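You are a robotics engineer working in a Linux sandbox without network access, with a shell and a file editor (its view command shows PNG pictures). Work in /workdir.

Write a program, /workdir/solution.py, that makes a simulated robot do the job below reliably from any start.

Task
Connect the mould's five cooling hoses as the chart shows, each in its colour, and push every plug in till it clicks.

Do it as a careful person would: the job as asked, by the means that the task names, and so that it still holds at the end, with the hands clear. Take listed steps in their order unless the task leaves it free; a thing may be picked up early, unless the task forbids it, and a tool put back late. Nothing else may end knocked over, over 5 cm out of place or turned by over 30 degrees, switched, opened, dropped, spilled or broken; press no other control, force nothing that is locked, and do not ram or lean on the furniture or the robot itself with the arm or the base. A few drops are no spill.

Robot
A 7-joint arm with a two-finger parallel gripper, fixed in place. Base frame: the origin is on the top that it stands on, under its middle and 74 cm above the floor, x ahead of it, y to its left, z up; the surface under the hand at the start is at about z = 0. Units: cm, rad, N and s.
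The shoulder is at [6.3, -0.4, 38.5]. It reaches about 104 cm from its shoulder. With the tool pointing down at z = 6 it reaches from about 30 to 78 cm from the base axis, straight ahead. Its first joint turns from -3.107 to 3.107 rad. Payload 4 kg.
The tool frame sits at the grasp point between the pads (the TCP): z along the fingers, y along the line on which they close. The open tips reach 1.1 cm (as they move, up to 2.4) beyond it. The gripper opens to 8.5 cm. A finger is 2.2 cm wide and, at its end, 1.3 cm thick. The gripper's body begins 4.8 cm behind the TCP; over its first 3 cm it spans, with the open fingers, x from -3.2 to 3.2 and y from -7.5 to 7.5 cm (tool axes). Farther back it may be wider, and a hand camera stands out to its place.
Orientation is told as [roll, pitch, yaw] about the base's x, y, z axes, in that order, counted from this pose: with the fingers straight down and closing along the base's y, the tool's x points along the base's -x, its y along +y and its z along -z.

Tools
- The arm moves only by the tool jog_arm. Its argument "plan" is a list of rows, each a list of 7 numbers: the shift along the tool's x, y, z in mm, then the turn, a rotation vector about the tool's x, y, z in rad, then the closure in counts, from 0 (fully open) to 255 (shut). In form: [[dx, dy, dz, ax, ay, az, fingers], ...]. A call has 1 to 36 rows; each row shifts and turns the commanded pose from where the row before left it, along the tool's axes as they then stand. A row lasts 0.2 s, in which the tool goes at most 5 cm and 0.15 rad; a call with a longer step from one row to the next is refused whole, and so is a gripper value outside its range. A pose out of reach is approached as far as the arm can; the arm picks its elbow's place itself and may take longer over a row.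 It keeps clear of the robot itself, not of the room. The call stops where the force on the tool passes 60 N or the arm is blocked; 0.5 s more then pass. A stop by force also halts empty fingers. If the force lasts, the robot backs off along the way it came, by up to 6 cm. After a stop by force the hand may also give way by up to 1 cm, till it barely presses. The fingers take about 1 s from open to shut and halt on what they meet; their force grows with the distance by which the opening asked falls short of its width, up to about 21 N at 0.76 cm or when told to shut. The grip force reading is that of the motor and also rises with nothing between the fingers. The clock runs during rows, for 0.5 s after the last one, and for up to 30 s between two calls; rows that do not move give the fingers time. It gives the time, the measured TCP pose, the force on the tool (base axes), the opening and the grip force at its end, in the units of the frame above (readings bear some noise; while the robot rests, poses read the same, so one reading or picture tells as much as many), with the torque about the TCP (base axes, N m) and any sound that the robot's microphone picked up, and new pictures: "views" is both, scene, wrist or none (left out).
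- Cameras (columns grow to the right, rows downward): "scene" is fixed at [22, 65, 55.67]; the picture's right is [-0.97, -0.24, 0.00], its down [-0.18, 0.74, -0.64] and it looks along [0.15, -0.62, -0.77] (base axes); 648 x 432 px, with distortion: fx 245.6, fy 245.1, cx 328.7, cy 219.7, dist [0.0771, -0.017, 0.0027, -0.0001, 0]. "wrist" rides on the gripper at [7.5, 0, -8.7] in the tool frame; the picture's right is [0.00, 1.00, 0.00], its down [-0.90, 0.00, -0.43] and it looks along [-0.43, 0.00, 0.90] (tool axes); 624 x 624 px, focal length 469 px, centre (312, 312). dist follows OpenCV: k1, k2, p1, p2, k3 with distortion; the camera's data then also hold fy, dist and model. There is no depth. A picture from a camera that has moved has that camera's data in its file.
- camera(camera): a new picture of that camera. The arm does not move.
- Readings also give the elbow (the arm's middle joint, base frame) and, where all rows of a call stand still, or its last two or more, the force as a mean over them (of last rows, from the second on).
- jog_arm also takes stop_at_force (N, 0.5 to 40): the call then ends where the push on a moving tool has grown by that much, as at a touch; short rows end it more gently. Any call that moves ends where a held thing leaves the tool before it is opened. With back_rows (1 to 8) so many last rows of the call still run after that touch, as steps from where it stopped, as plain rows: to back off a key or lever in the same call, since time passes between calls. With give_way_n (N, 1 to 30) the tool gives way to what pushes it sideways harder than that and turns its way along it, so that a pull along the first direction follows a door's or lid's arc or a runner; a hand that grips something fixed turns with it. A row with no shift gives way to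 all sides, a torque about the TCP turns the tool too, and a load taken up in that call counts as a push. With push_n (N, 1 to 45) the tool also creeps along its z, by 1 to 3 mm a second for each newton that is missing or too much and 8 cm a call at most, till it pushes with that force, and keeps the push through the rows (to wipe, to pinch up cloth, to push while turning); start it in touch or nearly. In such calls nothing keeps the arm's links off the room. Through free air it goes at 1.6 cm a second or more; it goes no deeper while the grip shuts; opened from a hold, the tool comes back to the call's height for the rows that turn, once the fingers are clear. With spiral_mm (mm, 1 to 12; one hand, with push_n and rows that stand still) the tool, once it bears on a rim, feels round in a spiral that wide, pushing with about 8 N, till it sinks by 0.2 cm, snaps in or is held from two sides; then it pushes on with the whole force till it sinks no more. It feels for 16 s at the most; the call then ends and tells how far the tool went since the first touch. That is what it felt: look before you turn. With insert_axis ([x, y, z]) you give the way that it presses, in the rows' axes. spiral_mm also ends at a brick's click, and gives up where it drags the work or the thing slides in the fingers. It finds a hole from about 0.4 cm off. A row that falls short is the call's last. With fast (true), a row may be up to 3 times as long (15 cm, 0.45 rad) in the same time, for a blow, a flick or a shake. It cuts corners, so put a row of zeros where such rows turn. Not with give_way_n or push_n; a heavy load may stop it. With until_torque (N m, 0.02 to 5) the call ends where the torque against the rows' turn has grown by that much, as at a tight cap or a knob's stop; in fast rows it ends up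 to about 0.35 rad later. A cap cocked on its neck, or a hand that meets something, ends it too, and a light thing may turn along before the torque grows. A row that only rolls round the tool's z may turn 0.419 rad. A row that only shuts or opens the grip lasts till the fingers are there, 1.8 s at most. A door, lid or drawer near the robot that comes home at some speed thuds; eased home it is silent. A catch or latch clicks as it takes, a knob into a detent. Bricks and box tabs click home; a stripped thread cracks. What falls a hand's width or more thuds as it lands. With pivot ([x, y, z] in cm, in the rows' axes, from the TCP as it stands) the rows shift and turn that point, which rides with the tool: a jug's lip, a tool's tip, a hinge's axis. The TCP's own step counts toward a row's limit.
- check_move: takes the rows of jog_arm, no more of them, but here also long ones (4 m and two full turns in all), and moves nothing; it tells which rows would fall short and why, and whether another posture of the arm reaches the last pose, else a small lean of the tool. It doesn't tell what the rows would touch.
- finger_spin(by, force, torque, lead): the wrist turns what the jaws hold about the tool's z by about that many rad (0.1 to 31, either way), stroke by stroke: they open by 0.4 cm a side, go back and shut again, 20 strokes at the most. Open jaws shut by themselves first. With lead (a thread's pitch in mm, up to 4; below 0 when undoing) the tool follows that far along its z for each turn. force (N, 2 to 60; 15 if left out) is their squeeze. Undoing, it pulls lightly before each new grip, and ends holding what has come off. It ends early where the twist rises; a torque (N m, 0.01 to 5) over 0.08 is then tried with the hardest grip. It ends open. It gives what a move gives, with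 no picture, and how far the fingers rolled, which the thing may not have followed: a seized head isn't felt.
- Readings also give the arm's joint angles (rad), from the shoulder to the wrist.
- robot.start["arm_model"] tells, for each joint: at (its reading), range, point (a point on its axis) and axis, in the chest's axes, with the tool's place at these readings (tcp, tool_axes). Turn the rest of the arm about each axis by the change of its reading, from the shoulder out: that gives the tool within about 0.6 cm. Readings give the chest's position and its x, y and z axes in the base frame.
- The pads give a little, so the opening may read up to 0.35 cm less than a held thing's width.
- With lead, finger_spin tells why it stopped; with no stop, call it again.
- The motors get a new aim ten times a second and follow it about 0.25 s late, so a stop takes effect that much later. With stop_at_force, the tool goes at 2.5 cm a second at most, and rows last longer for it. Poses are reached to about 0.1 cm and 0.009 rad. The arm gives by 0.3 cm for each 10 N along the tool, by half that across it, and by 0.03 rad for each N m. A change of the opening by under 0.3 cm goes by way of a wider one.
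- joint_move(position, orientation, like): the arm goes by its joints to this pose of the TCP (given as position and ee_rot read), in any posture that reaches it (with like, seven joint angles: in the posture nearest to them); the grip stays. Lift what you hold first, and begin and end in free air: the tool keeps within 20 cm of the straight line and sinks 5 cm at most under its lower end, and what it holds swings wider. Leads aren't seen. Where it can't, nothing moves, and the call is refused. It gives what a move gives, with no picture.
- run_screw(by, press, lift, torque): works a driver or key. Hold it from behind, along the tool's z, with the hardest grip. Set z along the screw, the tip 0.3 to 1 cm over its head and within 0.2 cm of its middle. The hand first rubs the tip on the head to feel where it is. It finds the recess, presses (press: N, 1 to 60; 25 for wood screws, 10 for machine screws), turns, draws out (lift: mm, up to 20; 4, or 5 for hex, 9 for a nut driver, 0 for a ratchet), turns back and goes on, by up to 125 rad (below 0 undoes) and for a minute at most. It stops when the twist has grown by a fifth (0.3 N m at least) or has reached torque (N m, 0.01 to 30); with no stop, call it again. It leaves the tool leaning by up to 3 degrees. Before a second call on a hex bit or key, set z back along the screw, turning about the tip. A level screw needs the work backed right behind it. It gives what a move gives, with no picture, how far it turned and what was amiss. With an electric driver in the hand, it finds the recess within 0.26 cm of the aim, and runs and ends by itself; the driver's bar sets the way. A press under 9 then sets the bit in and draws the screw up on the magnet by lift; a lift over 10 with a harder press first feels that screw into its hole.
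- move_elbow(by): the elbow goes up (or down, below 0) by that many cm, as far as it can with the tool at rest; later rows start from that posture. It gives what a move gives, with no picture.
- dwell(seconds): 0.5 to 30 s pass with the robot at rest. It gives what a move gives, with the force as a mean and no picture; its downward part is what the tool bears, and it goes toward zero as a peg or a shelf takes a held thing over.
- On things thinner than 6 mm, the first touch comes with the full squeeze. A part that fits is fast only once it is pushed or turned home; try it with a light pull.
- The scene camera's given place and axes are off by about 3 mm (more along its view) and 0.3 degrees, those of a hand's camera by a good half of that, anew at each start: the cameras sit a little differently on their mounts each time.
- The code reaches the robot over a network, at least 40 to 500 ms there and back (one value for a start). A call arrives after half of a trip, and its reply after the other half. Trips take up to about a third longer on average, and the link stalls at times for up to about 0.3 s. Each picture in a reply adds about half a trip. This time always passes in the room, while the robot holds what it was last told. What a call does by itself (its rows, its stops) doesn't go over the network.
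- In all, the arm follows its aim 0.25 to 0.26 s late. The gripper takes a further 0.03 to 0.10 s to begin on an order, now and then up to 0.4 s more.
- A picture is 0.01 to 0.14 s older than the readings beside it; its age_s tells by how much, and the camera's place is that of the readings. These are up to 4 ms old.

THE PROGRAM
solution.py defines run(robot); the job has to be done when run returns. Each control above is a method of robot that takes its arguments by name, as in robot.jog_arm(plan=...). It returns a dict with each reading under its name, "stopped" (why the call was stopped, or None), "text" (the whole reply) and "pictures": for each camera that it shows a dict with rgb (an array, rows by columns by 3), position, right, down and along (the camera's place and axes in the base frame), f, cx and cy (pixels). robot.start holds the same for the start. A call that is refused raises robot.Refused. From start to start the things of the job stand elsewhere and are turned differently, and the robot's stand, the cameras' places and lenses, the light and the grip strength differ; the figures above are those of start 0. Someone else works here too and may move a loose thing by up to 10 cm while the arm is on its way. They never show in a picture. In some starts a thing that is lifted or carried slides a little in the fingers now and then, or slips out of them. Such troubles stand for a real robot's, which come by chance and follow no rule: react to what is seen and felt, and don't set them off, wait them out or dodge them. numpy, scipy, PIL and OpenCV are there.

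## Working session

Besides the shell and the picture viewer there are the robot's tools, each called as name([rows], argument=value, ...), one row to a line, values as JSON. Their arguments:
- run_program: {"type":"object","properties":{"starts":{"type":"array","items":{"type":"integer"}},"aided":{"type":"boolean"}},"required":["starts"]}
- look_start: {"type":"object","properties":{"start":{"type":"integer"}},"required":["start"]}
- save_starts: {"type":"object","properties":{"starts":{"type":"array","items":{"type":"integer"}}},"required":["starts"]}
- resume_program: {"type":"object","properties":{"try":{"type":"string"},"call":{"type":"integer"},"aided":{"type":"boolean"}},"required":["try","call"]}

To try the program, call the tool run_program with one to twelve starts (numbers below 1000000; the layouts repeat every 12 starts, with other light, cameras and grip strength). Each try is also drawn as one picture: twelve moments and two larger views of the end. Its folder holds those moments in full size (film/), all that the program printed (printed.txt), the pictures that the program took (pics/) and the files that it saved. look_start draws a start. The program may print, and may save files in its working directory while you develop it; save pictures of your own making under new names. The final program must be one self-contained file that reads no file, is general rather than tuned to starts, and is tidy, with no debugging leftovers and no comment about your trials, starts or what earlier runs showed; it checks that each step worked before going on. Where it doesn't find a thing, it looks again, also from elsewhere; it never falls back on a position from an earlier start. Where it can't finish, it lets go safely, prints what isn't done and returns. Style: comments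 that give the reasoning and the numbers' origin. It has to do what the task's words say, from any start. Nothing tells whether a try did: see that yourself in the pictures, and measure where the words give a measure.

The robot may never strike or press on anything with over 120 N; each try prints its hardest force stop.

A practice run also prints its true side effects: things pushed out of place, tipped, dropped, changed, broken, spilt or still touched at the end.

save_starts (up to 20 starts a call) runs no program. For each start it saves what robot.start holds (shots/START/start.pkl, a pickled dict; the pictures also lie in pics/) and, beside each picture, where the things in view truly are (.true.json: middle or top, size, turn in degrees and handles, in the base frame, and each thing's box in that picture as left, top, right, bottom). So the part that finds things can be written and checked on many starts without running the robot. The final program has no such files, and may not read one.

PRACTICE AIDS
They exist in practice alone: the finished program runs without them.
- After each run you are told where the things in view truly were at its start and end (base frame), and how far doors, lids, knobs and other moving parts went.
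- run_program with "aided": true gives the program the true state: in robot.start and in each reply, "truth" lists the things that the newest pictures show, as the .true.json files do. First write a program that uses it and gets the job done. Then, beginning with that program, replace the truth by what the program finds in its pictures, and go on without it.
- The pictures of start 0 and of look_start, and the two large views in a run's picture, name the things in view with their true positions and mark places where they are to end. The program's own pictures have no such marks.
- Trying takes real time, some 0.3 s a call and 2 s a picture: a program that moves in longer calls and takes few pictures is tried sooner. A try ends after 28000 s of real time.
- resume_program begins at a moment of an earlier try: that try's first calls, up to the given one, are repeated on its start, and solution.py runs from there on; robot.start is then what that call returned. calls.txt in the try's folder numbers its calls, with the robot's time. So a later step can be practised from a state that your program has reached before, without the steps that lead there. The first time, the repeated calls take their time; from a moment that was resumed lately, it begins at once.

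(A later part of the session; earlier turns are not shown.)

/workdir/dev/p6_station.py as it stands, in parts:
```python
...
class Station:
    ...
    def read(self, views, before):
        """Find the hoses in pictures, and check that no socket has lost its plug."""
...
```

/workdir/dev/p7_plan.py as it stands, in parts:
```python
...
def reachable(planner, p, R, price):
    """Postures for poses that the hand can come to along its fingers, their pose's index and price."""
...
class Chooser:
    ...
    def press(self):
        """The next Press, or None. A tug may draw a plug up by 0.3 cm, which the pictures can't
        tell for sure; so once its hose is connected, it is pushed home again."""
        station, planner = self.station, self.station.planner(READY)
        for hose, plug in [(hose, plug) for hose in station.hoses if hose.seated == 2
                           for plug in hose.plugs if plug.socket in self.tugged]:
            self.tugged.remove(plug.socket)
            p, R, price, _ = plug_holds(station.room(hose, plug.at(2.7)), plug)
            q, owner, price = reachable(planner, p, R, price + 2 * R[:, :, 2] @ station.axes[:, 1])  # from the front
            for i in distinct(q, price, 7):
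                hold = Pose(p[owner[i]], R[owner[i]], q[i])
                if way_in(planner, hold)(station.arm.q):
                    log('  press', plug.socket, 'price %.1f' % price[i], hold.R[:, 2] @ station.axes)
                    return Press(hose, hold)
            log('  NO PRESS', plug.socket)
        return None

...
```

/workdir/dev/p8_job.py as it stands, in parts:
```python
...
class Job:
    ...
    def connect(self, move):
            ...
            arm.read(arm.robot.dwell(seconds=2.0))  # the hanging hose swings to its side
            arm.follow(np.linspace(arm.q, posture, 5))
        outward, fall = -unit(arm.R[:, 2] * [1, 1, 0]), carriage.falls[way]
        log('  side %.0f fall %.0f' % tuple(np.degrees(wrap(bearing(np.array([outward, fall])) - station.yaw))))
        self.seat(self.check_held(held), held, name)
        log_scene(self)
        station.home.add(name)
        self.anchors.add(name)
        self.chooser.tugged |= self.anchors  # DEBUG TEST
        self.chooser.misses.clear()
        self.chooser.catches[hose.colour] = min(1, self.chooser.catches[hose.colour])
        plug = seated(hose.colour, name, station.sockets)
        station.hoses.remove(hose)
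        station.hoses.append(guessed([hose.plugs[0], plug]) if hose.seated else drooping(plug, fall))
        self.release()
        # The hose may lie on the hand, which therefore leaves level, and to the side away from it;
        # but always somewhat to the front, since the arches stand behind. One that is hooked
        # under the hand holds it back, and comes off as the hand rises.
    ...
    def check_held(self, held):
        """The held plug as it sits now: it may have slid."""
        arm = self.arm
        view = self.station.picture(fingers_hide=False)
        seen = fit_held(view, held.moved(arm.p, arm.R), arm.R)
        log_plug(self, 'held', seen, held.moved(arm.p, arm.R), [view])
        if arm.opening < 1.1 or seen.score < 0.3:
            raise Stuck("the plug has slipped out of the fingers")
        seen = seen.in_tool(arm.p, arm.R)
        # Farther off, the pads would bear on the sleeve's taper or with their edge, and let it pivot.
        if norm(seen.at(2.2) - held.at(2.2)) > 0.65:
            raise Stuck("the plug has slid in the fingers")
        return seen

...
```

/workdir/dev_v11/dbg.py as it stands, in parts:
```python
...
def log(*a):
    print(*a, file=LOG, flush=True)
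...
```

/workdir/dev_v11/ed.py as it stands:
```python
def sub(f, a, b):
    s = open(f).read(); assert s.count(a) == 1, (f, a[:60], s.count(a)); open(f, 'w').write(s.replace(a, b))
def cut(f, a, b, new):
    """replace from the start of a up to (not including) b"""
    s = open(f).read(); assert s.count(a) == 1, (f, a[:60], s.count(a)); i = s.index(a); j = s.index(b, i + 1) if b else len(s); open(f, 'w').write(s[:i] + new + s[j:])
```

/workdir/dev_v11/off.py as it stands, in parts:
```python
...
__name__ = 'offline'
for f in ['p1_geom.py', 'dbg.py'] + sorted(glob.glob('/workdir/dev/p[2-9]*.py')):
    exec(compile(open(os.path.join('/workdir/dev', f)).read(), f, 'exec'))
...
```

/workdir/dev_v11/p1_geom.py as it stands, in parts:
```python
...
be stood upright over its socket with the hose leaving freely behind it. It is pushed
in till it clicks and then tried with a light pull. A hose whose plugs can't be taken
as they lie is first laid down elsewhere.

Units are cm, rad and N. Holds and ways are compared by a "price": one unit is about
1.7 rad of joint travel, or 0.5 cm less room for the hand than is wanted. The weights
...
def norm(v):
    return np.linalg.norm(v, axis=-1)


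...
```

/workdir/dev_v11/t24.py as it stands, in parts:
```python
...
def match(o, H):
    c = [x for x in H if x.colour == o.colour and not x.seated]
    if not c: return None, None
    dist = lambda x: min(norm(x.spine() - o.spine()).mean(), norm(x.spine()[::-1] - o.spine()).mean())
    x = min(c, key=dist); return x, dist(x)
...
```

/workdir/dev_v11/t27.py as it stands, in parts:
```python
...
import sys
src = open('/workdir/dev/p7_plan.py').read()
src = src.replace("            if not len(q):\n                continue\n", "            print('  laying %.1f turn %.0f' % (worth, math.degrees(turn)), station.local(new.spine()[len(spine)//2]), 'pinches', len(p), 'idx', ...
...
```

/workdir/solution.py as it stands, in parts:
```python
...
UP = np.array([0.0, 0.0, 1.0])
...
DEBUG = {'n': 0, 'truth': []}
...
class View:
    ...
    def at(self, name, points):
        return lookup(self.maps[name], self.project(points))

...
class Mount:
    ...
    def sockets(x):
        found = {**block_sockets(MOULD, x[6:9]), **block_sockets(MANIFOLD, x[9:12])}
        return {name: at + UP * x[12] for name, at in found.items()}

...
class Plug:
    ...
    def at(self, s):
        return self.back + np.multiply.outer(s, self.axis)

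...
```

```bash
cd /workdir; cat > /tmp/hs.py <<'EOF'
import glob,re,numpy as np
rows=[]
for f in sorted(glob.glob('runs/0[2-5]*_start*/log.txt')):
    L=open(f).read().split('\n')
    for i,l in enumerate(L):
        m=re.match(r'\s*held score ([\d.]+) moved \[(.*?)\] \[(.*?)\]',l)
        if not m: continue
        d=np.array(m[2].split(),float);a=np.array(m[3].split(),float)
        pokes=[];out='?'
        for k in L[i+1:i+70]:
            if k.strip().startswith('poke'): pokes.append(k.split('poke')[1].strip())
            if k.strip().startswith('pull'): out='ok';break
            if k.startswith('TROUBLE'): out=k[8:];break
            if k.startswith('survey'): break
        rows.append((np.linalg.norm(a),f.split('/')[1],float(m[1]),d,a,len(pokes),pokes[:1],pokes[-1:],out))
rows.sort(key=lambda r:-r[0])
print(len(rows))
for r in rows[:32]: print('%.2f'%r[0],*r[1:])
EOF
python3 /tmp/hs.py | cut -c1-220; cat dev/p5_hold.py
```

```text
1067
0.58 051_start162 0.94 [-0.39 -0.05  0.13] [-0.39 -0.    0.43] 7 ['[ 0.3  -0.87 -0.1 ]'] ['[ 0.26 -1.43 -1.02]'] the plug didn't click in socket C
0.28 041_start107 0.86 [ 0.69 -0.26  0.49] [ 0.17 -0.03 -0.22] 0 [] [] the plug has slid in the fingers
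0.22 036_start71 0.89 [ 0.53 -0.06  0.34] [ 0.14 -0.02 -0.17] 0 [] [] the plug has slid in the fingers
0.17 051_start171 0.81 [ 0.05 -0.    0.01] [ 0.06 -0.01 -0.16] 1 ['[-0.07  0.08 -0.89]'] ['[-0.07  0.08 -0.89]'] ok
0.16 034_start23 0.82 [ 0.06 -0.04  0.01] [ 0.08 -0.01 -0.14] 0 [] [] ok
0.16 035_start54 0.9 [0.11 0.02 0.01] [ 0.08  0.01 -0.14] 0 [] [] ok
0.16 041_start107 0.81 [ 0.31 -0.12  0.25] [ 0.08  0.   -0.14] 1 ['[-0.08 -0.17 -0.82]'] ['[-0.08 -0.17 -0.82]'] ok
0.16 041_start102 0.9 [0.12 0.06 0.08] [ 0.1  -0.01 -0.12] 1 ['[-0.06  0.   -0.81]'] ['[-0.06  0.   -0.81]'] ok
0.15 035_start59 0.86 [ 0.14 -0.01  0.03] [ 0.08 -0.   -0.13] 0 [] [] ok
0.15 036_start63 0.94 [-0.29 -0.06  0.09] [ 0.1   0.01 -0.11] 0 [] [] ok
0.13 035_start51 0.94 [-0.33 -0.05  0.02] [ 0.09  0.01 -0.1 ] 0 [] [] ok
0.13 041_start99 0.9 [0.14 0.09 0.01] [ 0.06 -0.01 -0.11] 1 ['[-0.16  0.12 -0.77]'] ['[-0.16  0.12 -0.77]'] ok
0.13 051_start169 0.88 [0.1  0.07 0.03] [ 0.06  0.01 -0.11] 1 ['[-0.21  0.11 -0.83]'] ['[-0.21  0.11 -0.83]'] ok
0.12 036_start60 0.91 [ 0.02 -0.1   0.4 ] [ 0.08 -0.   -0.09] 0 [] [] ok
0.12 041_start99 0.93 [0.14 0.13 0.22] [ 0.08  0.   -0.09] 1 ['[-0.03 -0.02 -0.85]'] ['[-0.03 -0.02 -0.85]'] ok
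0.12 029_start28 0.91 [ 0.2  -0.02  0.06] [ 0.06  0.01 -0.1 ] 0 [] [] ok
0.12 041_start102 0.93 [ 0.08  0.04 -0.04] [ 0.06  0.01 -0.1 ] 1 ['[-0.14  0.08 -0.75]'] ['[-0.14  0.08 -0.75]'] ok
0.12 047_start135 0.86 [-0.06  0.07  0.11] [ 0.06  0.01 -0.1 ] 1 ['[-0.16  0.12 -0.8 ]'] ['[-0.16  0.12 -0.8 ]'] ok
0.12 041_start104 0.81 [ 0.08  0.07 -0.05] [ 0.06  0.   -0.1 ] 1 ['[ 0.09  0.09 -0.85]'] ['[ 0.09  0.09 -0.85]'] ok
0.12 041_start107 0.94 [ 0.04 -0.09  0.02] [ 0.06 -0.   -0.1 ] 1 ['[-0.08 -0.27 -0.77]'] ['[-0.08 -0.27 -0.77]'] ok
0.11 047_start141 0.45 [-0.07  0.11 -0.21] [-0.01 -0.03 -0.11] 4 ['[0.06 0.18 0.1 ]'] ['[-0.08 -0.19 -0.62]'] ok
0.11 029_start26 0.92 [ 0.15 -0.03 -0.04] [ 0.06  0.01 -0.09] 0 [] [] ok
0.11 029_start35 0.93 [ 0.06 -0.05  0.01] [ 0.06  0.   -0.09] 0 [] [] ok
0.11 034_start2 0.85 [0.13 0.08 0.02] [ 0.06  0.   -0.09] 0 [] [] ok
0.11 034_start41 0.67 [ 0.05 -0.   -0.06] [ 0.06  0.   -0.09] 0 [] [] ok
0.11 051_start178 0.64 [ 0.11  0.08 -0.01] [ 0.06  0.   -0.09] 1 ['[-0.19  0.08 -0.73]'] ['[-0.19  0.08 -0.73]'] ok
0.11 029_start28 0.9 [ 0.01 -0.07  0.01] [ 0.07 -0.01 -0.08] 0 [] [] ok
0.11 041_start102 0.87 [0.06 0.05 0.31] [ 0.07 -0.01 -0.08] 1 ['[-0.03 -0.08 -0.8 ]'] ['[-0.03 -0.08 -0.8 ]'] ok
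0.11 049_start149 0.93 [0.19 0.06 0.34] [ 0.07  0.   -0.08] 1 ['[-0.02 -0.   -0.83]'] ['[-0.02 -0.   -0.83]'] ok
0.10 035_start53 0.94 [ 0.16 -0.16 -0.08] [ 0.05  0.01 -0.09] 0 [] [] ok
0.10 041_start100 0.91 [-0.   -0.04 -0.06] [ 0.05 -0.01 -0.09] 1 ['[-0.03  0.34 -0.84]'] ['[-0.03  0.34 -0.84]'] ok
0.10 035_start54 0.94 [ 0.13  0.07 -0.14] [ 0.05 -0.   -0.09] 0 [] [] ok

# ---------------------------------------------------------------- ways to hold

# The pads are 2.2 cm wide and end 2.35 cm beyond the TCP when nearly shut. On a leaning
# hand this corner of them is the one that reaches down round a plug.
PAD_CORNER = np.array([-1.1, 0.0, 2.35])
READY = 2.3  # the opening on the way in: 0.4 cm to spare on each side of a sleeve
PLUG_GRIP, HOSE_GRIP = 2 * SLEEVE_RADIUS, 2 * HOSE_RADIUS
LEANS = np.radians([45, 35, 55, 25, 12, 0])  # of the fingers towards the tip, from square on
ROLLS = np.radians(np.r_[0:360:15, -6, 6])  # round the plug, from straight above


def holds(room, points, axes, leans, rolls, deepest):
    """Tool poses that put the pads on a round thing at one of the points, clear of what it lies on.

    Gives the poses, and for each its point's index, its lean and how far the pads reach
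    past the thing's axis."""
    index, lean, roll = (grid.ravel() for grid in np.meshgrid(np.arange(len(points)), leans, rolls))
    axis, cos, sin = axes[index], np.cos(lean)[:, None], np.sin(lean)[:, None]
    below = across(-UP + [1e-3, 0, 0], axis)
    inward = below * np.cos(roll)[:, None] + np.cross(axis, below) * np.sin(roll)[:, None]
    x, z = axis * cos - inward * sin, axis * sin + inward * cos
    R = np.stack([x, np.cross(z, x), z], -1)
    # The pads' other corner may lead by 1.5 cm at most, or it would land on the socket, and
    # where they touch the plug by 0.85 cm, or they would bear on its hex.
    touching = np.minimum(2.2 * cos, 0.75 * cos / np.maximum(sin, 1e-3))
    p = points[index] + axis * np.minimum(0, np.minimum(1.5 - 2.2 * cos, 0.85 - touching)) - R @ PAD_CORNER
    corners = np.array([(x, y * (READY / 2 + 1.3), PAD_CORNER[2]) for x in (-1.1, 1.1) for y in (-1, 1)])
    corners, steep = place(corners, p, R), np.maximum(-inward[:, 2], 1e-3)
    # The pads stop 0.13 cm short of what is below, since poses are reached to 0.1 cm.
    depth = np.minimum(deepest, (corners[..., 2].min(1) - 0.13) / steep)
    depth += np.minimum(0, room.distance(corners + (inward * depth[:, None])[:, None]).min(1) - 0.13) / steep
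    fits = depth > 0.2
    return (p + inward * depth[:, None])[fits], R[fits], index[fits], lean[fits], depth[fits]


def crowding(room, p, R, grace=0.0):
    """A price for what is near the hand as it comes in along its fingers; infinite if it can't.

    grace is taken off the gaps that are needed."""
    fingers = finger_balls(READY)
    between = np.array([(x, y, z, 0.5) for x in (-0.5, 0.5) for y in (-0.6, 0.6) for z in (0.7, 1.7)])
    balls = np.r_[between, fingers, HAND_BALLS]
    pads = balls[:, 3] < 0.7
    centres = place(balls, p[:, None] - np.array([[0.0], [1.2], [3.0], [7.0]]) * R[:, None, :, 2], R[:, None])
    # The pads are placed to a millimetre or two, and are meant to come down to the bench.
    hard = np.minimum(room.distance(centres) + 0.45 * pads, centres[..., 2] + 0.9 * pads)
    hard = (hard - balls[:, 3]).min((1, 2))
    soft = room.hose_gap(centres, balls[:, 3]).min(1)
    # The hand may brush a hose aside, but the pads mustn't land on one or take it in.
    pinched, brushed = soft[:, pads].min(1), soft[:, ~pads].min(1)
    price = 2 * np.maximum(0, 1.2 - hard) + 4 * np.maximum(0, 0.4 - pinched) + np.maximum(0, 0.8 - brushed)
    return np.where((hard + grace > 0.3) & (pinched + grace > -0.15) & (brushed + grace > -2.0), price, np.inf)


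def plug_holds(room, plug, leans=LEANS, rolls=ROLLS, grace=0.0):
    """The clear holds on a plug's sleeve that let it be stood in a socket, the best first."""
    p, R, _, lean, depth = holds(room, plug.at(2.2)[None], plug.axis[None], leans, rolls, 0.7)
    # At 45 degrees the hand clears the bench when taking the plug and the block when seating it.
    price = crowding(room, p, R, grace) + 5 * np.maximum(0, 0.6 - depth) + 2 * np.abs(lean - LEANS[0])
    order = [i for i in np.argsort(price) if price[i] < np.inf and depth[i] + grace > 0.35]
    return p[order], R[order], price[order], lean[order]


def centred(held):
    """A plug in the tool's frame, brought into the plane between the pads as they do."""
    return Plug(held.colour, held.back * [1, 0, 1], held.axis * [1, 0, 1])


def stood_up(held, headings):
    """The tool's axes that point a held plug down, the fingers towards each of the headings."""
    inward = across(UP, held.axis)
    own = np.column_stack([held.axis, inward, np.cross(held.axis, inward)])
    flat = heading(headings)
    return np.stack([0 * flat - UP, flat, np.cross(-UP, flat)], -1) @ own.T
```

```bash
cd /workdir; cat > /tmp/e.py <<'EOF'
from ed import *
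sub('p8_job.py', "        self.chooser.tugged |= self.anchors  # DEBUG TEST\n", "")
sub('p8_job.py', """        # Farther off, the pads would bear on the sleeve's taper or with their edge, and let it pivot.
        if norm(seen.at(2.2) - held.at(2.2)) > 0.65:
""", """        # Farther off, the pads would bear on the sleeve's taper or with their edge, and let it pivot.
        # The picture errs by up to 0.17 rad in the plug's direction; by 0.3 it has pivoted already.
        if norm(seen.at(2.2) - held.at(2.2)) > 0.65 or norm(seen.axis - held.axis) > 0.3:
""")
sub('p1_geom.py', """in till it clicks and then tried with a light pull. A hose whose plugs can't be taken
as they lie is first laid down elsewhere.
""", """in till it clicks and then tried with a light pull. A hose whose plugs can't be taken
as they lie is first laid down elsewhere, and a plug whose hose has been tugged since
it was seated is pushed home again.
""")
EOF
(cd dev; PYTHONPATH=. python3 /tmp/e.py); cat dev/strip.py; python3 dev/strip.py /workdir/solution.py; cp solution.py final_v5.py; wc -l solution.py; grep -n "log\|DEBUG" solution.py | head; cat dev/p6_station.py
```

```text
# builds the final program: the parts without their debug lines
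import glob, re, ast, sys
src = ''.join(open(f).read().strip('\n') + '\n\n\n' for f in sorted(glob.glob('/workdir/dev/p[1-8]*.py')))
src = '\n'.join(l for l in src.split('\n') if not re.match(r'\s*log(_\w+)?\(', l) and '# DEBUG' not in l).rstrip('\n') + '\n'
tree = ast.parse(src); assert not re.search(r'\blog(_\w+)?\(|DEBUG|\btime\.|open\(', src)
names = [n.id for n in ast.walk(tree) if isinstance(n, ast.Name) and isinstance(n.ctx, ast.Load)] + [n.attr for n in ast.walk(tree) if isinstance(n, ast.Attribute) and isinstance(n.ctx, ast.Load)]
for n in ast.walk(tree):
    if isinstance(n, (ast.FunctionDef, ast.ClassDef)) and n.name not in names and n.name not in ('run', '__init__'): print('unused def', n.name)
    if isinstance(n, ast.Name) and isinstance(n.ctx, ast.Store) and n.id not in names and n.id != '_': print('unused name', n.id)
    if isinstance(n, ast.FunctionDef):
        st = {m.id for m in ast.walk(n) if isinstance(m, ast.Name) and isinstance(m.ctx, ast.Store)} | {a.arg for a in n.args.args}
        ld = {m.id for m in ast.walk(n) if isinstance(m, ast.Name) and isinstance(m.ctx, ast.Load)}
        if st - ld - {'_', 'self'}: print('unused in', n.name, st - ld - {'_', 'self'})
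for i, l in enumerate(src.split('\n'), 1):
    if len(l) > 116: print('long', i, len(l), l.strip()[:60])
open(sys.argv[1], 'w').write(src); print(src.count('\n'), 'lines')
long 1676 117 q, owner, price = reachable(planner, p, R, price + 2 * R[:, 
2175 lines
2175 solution.py
572:        filled = cv2.morphologyEx(self.maps["brass"], cv2.MORPH_CLOSE, np.ones((7, 7)))
881:        unlikely = np.log1p((x / [0.4, 0.12, 0.12, 0.015, 0.03]) ** 2).sum(1)
945:    masks = {c: cv2.morphologyEx((view.maps[c] > 0.5).astype(np.uint8), cv2.MORPH_CLOSE, np.ones((3, 3)))


# ---------------------------------------------------------------- the station

class Station:
    """The mould and the manifold, found and measured, and the hoses round them as last seen."""

    # Camera places and what they aim at, in the mould's frame: two from the front and two from
    # above. The hoses run along u, so it is this difference that tells their height.
    VIEWS = (((-26, 33, 44), (-20, 8, 6)), ((-27, 3, 55), (-22, 11, 4)),
             ((5, 3, 55), (2, 11, 4)), ((5, 33, 44), (0, 8, 6)))
    MORE_VIEWS = (((22, 16, 48), (14, 6, 4)), ((-10, -10, 54), (-8, -4, 6)), ((-36, 20, 56), (-34, 8, 4)))
    # The bores show dark, and so can be measured, from 15 to 35 degrees off their axis.
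    SOCKET_VIEWS = (((0, 17, 38), (-3, 0, 10)), ((-14, 3, 41), (-12, 0, 9)), ((-21, 16, 36), (-22, 0, 8)),
                    ((12, 8, 40), (0, 0, 10)), ((-32, 10, 38), (-22, 0, 8)))
    # Where to look for the mould: a turn from the hand's first bearing, and a distance within reach.
    LOOKOUTS = ((0, 45), (-0.5, 55), (0.5, 55), (0, 70), (-1, 50), (1, 50), (-1.4, 45), (1.4, 45), (0, 30))

    def __init__(self, arm):
        self.arm = arm
        self.mount = Mount(arm, arm.robot.start["pictures"]["wrist"])
        self.fixed = robot_room()
        self.blocks = Room()  # the big things among those, which hide what lies behind them
        self.origin, self.axes, self.yaw = np.zeros(3), np.eye(3), 0.0
        self.sockets, self.hoses = {}, []
        self.home = set()  # the sockets whose plugs have clicked in
        self.edge = 0.0  # the bench is known to reach this far to the front

    def world(self, uvz):
        return self.origin + np.asarray(uvz, float) @ self.axes.T

    def local(self, points):
        return (points - self.origin) @ self.axes

    def room(self, without=None, near=None):
        """The room with the hoses in it, but for one of them or its part near a point."""
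        bodies = [np.zeros((0, 4))]
        for hose in self.hoses:
            body = hose.body()
            if hose is not without:
                bodies.append(body)
            elif near is not None:
                bodies.append(body[norm(body[:, :3] - near) > 8])
        room = Room(self.fixed.boxes, np.concatenate(bodies))
        for middle in (self.sockets[name] + 2 * UP for name in self.home):
            if near is None or norm(middle - near) > 1:
                room.add(middle, (0, 0, 1.3), radius=HEX_RADIUS)
        return room

    def planner(self, opening, without=None, held=None, tether=None):
        return Planner(self.arm.kin, self.room(without), self.axes[:, 1], opening, held, tether)

    def picture(self, fingers_hide=True):
        picture = self.arm.robot.camera(camera="wrist")["pictures"]["wrist"]
        view = View(picture, self.mount, self.arm.opening if fingers_hide else None)
        view.hide_behind(self.blocks.boxes)
        return view

    def look(self, eye, target, rolls=None):
        """A picture from near eye, as a list; it is empty if the arm can't get there."""
        outward = unit(eye * [1, 1, 0])
        side = np.cross(UP, outward)
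        # The place may be out of reach or too near the robot, so others round it will do, at a price.
        shifts = np.array([0 * UP, 7 * outward, -7 * outward, -14 * outward, 8 * unit(eye - target),
                           11 * side, -11 * side])
        rolls = np.arange(8) * math.pi / 4 if rolls is None else rolls
        shift, roll = np.repeat(shifts, len(rolls), 0), np.tile(rolls, len(shifts))
        p, R = self.mount.poses(eye + shift, target, heading(self.yaw + roll))
        planner = self.planner(WIDE)
        try:
            self.arm.travel(lambda start: planner.route(start, p, R, 0.03 * norm(shift) ** 2))
        except NoWay:
            log('no way to look from', self.local(eye))
            return []
        # Wide open, the fingers leave most of the picture free. Only up here can they catch no hose.
        if self.arm.opening < WIDE - 0.5:
            self.arm.fingers(WIDE)
        return [self.picture()]

    def sweep(self, places):
        """Pictures from places in the mould's frame, beginning at the nearer end."""
        nearest = min(places, places[::-1], key=lambda order: norm(self.world(order[0][0]) - self.arm.p))
        return [view for eye, target in nearest for view in self.look(self.world(eye), self.world(target))]

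    def lookouts(self):
        """The first picture, then others all round. The eye stays high above where the hand began."""
        yield View(self.arm.robot.start["pictures"]["wrist"], self.mount, WIDE)
        first = bearing(np.array(self.arm.robot.start["position"]))
        for turn, radius in self.LOOKOUTS:
            # The wall's place isn't known yet, so the arm mustn't go round behind its foot.
            self.fixed, self.blocks = robot_room(), Room()
            self.fixed.add(-60 * heading(first), (30, 150, 150), first)
            with contextlib.suppress(Stuck):
                yield from self.look(45 * heading(first + turn / 3) + 66 * UP, radius * heading(first + turn))

    def find(self):
        """Look round till the pattern of the sockets shows and can be measured; give the pictures."""
        for view in self.lookouts():
            pose, score = sight_station(view)
            log('sighting %.2f' % score, np.array(pose))
            if score > 0.61:  # the mould's six sockets alone would fit either way round
                with contextlib.suppress(Stuck):
                    return self.measure(pose)
        raise Stuck("the mould wasn't found")

    def measure(self, mould):
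        """From a rough pose of the mould, measure the sockets and the camera's mount; give the pictures."""
        manifold = (*(mould[:2] + MANIFOLD_U * heading(mould[2])[:2]), mould[2])
        self.furnish(mould, manifold)
        views = self.sweep(self.VIEWS)
        if not views:
            raise NoWay("the arm can't get to where it sees the sockets")
        mould, manifold = sight_block(views, MOULD, mould), sight_block(views, MANIFOLD, manifold)
        for count, (eye, target) in enumerate(self.SOCKET_VIEWS, 1):
            # Different rolls tell the camera's mounting error from the blocks' places.
            views += self.look(self.world(eye), self.world(target), 2.1 * count + np.array([0, 0.7, -0.7]))
            if count >= 3:
                error, *poses, sockets, fitting = calibrate(views, mould, manifold)
                # Six sightings give four times the readings that a block's pose has unknowns.
                if all(sum(name in block for name in fitting) >= 6 for block in (MOULD, MANIFOLD)):
                    self.mount.error, self.sockets = error, sockets
                    self.furnish(*poses)
                    return views
        raise Stuck("the sockets couldn't be measured")

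    def furnish(self, mould, manifold):
        """Put the blocks into the room. Their sizes are measured with the hand camera."""
        self.origin, self.yaw, self.axes = np.r_[mould[:2], 0], mould[2], spin(UP * mould[2])
        room = self.fixed = robot_room()
        room.add(self.world((0.7, 0, 4.15)), (11.7, 5.6, 4.15), self.yaw)
        room.add(np.r_[manifold[:2], 2.9], (5.6, 5.0, 2.9), manifold[2])
        self.blocks = Room(room.boxes[:1] + room.boxes[-2:])
        for u in (-9.9, 11.3):
            room.add(self.world((u, 0, 4.2)), (1.1, 6.6, 4.2), self.yaw)  # the end plates
        room.add(self.world((-11.5, 0, 4.2)), (0.6, 3, 3), self.yaw)  # the locating ring
        room.add(self.world((-2.5, 5.9, 5.5)), (3.5, 0.4, 1.2), self.yaw)  # the latch
        room.add(np.r_[manifold[:2], 0.4], (7.5, 5.6, 0.4), manifold[2])  # the manifold's foot
        for at in {**block_sockets(MOULD, mould), **block_sockets(MANIFOLD, manifold)}.values():
            room.add(at - 2 * UP, (0.4, 0.4, 1.4), self.yaw, radius=0.6)
        # The chart, 42 cm wide and 27 high, stands loose somewhere behind the mould.
        room.add(self.world((15, -25, 14)), (30, 18, 15), self.yaw)
        room.add(self.world((0, -60, 50)), (150, 17, 60), self.yaw)  # the wall

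    def undone(self):
        """The chart's lines that still lack a plug."""
        return [line for line in CHART if not self.home.issuperset(line[1:])]

    def due(self):
        """The hoses that may come next, each with its empty sockets: one that is begun comes first."""
        begun = [line for line in CHART if len(self.home.intersection(line)) == 1]
        stages = ([line for line in stage if self.home.isdisjoint(line)] for stage in STAGES)
        return [(hose, [name for name in names if name not in self.home])
                for colour, *names in begun or next(filter(None, stages), []) for hose in self.hoses
                if hose.colour == colour and hose.seated < 2
                and self.home.intersection(names) == {hose.plugs[0].socket} - {None}]

    def survey(self, views=None, widely=False):
        """Trace all hoses: from more places if one is missing, from nearer if the next isn't plain."""
        views, before = views or self.sweep(self.VIEWS), self.hoses
        if not widely and len(views) > 2:
            self.read(views, before)
        if widely or len(views) <= 2 or len(self.hoses) < len(CHART):
            views += self.sweep(self.MORE_VIEWS)
            if len(views) < 2:
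                raise NoWay("the arm can't get to where it sees the hoses")
            self.read(views, before)
        # From either side, a plug shows against the bench rather than against the dark mould.
        for ways in (((-1, 0.5, 1.2), (1, 0.5, 1.2)), ((0, 1, 1), (0, -0.2, 1))):
            hoses = [hose for hose, _ in self.due()]
            if not hoses or any(hose.plain for hose in hoses):
                break
            hose = min(hoses, key=lambda hose: hose.price)
            spot = hose.line[min(len(hose.line) - 1, round(hose.shown * len(hose.line)) + 3)]
            for way in unit(ways) @ self.axes.T:
                views += self.look(spot + 34 * way, spot)
            self.read(views, before)

    def read(self, views, before):
        """Find the hoses in pictures, and check that no socket has lost its plug."""
        for name in sorted(self.home):
            if sum(find_bore(view, self.sockets[name], 0.3) is not None for view in views) >= 2:
                print(f"Socket {name} is empty again.")
                self.home.remove(name)
        for view in views:
            view.hide_behind(self.blocks.boxes)
            trail_maps(view)
        # The coloured lines that feed the manifold come from the wall, where no loose hose can lie.
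        self.hoses = [hose for hose in find_hoses(views, self.blocks, self.sockets, self.home, before)
                      if hose.seated or self.local(hose.line)[:, 1].min() > -22]
        self.edge = max([self.edge] + [v for hose in self.hoses if hose.plain
                                       for _, v, z in self.local(hose.line) if abs(z) < 1])
        self.pile(views)
        log_hoses(self, views)

    def pile(self, views):
        """Note which hose lies under which."""
        loose = [hose for hose in self.hoses if not hose.seated and hose.price < SURE + 0.1]
        for hose in self.hoses:
            hose.under = [(other, point) for other in loose if other is not hose
                          for point in lying_on(views, hose, other)]

    def beneath(self, hose):
        """The hoses on which a loose one lies, each with the point where it does."""
        return [(other, point) for other in self.hoses for upper, point in other.under if upper is hose]

    def astray(self, hose):
        """Whether a hose's free part lies over or behind the blocks, whose fronts are at v = 5 to 6."""
        return self.local(hose.spine()[-6 * hose.seated:])[:, 1].min() < 3

    def tidy(self, hose):
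        """Whether a hose is plainly seen, stretched out, in front of the blocks and across no other."""
        return hose.plain and not (hose.curled or self.astray(hose) or hose.under or self.beneath(hose))
```

```bash
cd /workdir; cat > /tmp/e.py <<'EOF'
from ed import *
sub('p7_plan.py', """            q, owner, price = reachable(planner, p, R, price + 2 * R[:, :, 2] @ station.axes[:, 1])  # from the front
""", """            price = price + 2 * R[:, :, 2] @ station.axes[:, 1]  # the hand is to come from the front
            q, owner, price = reachable(planner, p, R, price)
""")
sub('p6_station.py', """        for middle in (self.sockets[name] + 2 * UP for name in self.home):
            if near is None or norm(middle - near) > 1:
""", """        for middle in (self.sockets[name] + 2 * UP for name in self.home):
            if near is None or norm(middle - near) > 1:  # a seated plug is in the way unless it is the one
""")
EOF
(cd dev; PYTHONPATH=. python3 /tmp/e.py); python3 dev/strip.py /workdir/solution.py; cp solution.py final_v5.py; python3 -c "import solution"
```

```text
2176 lines
```

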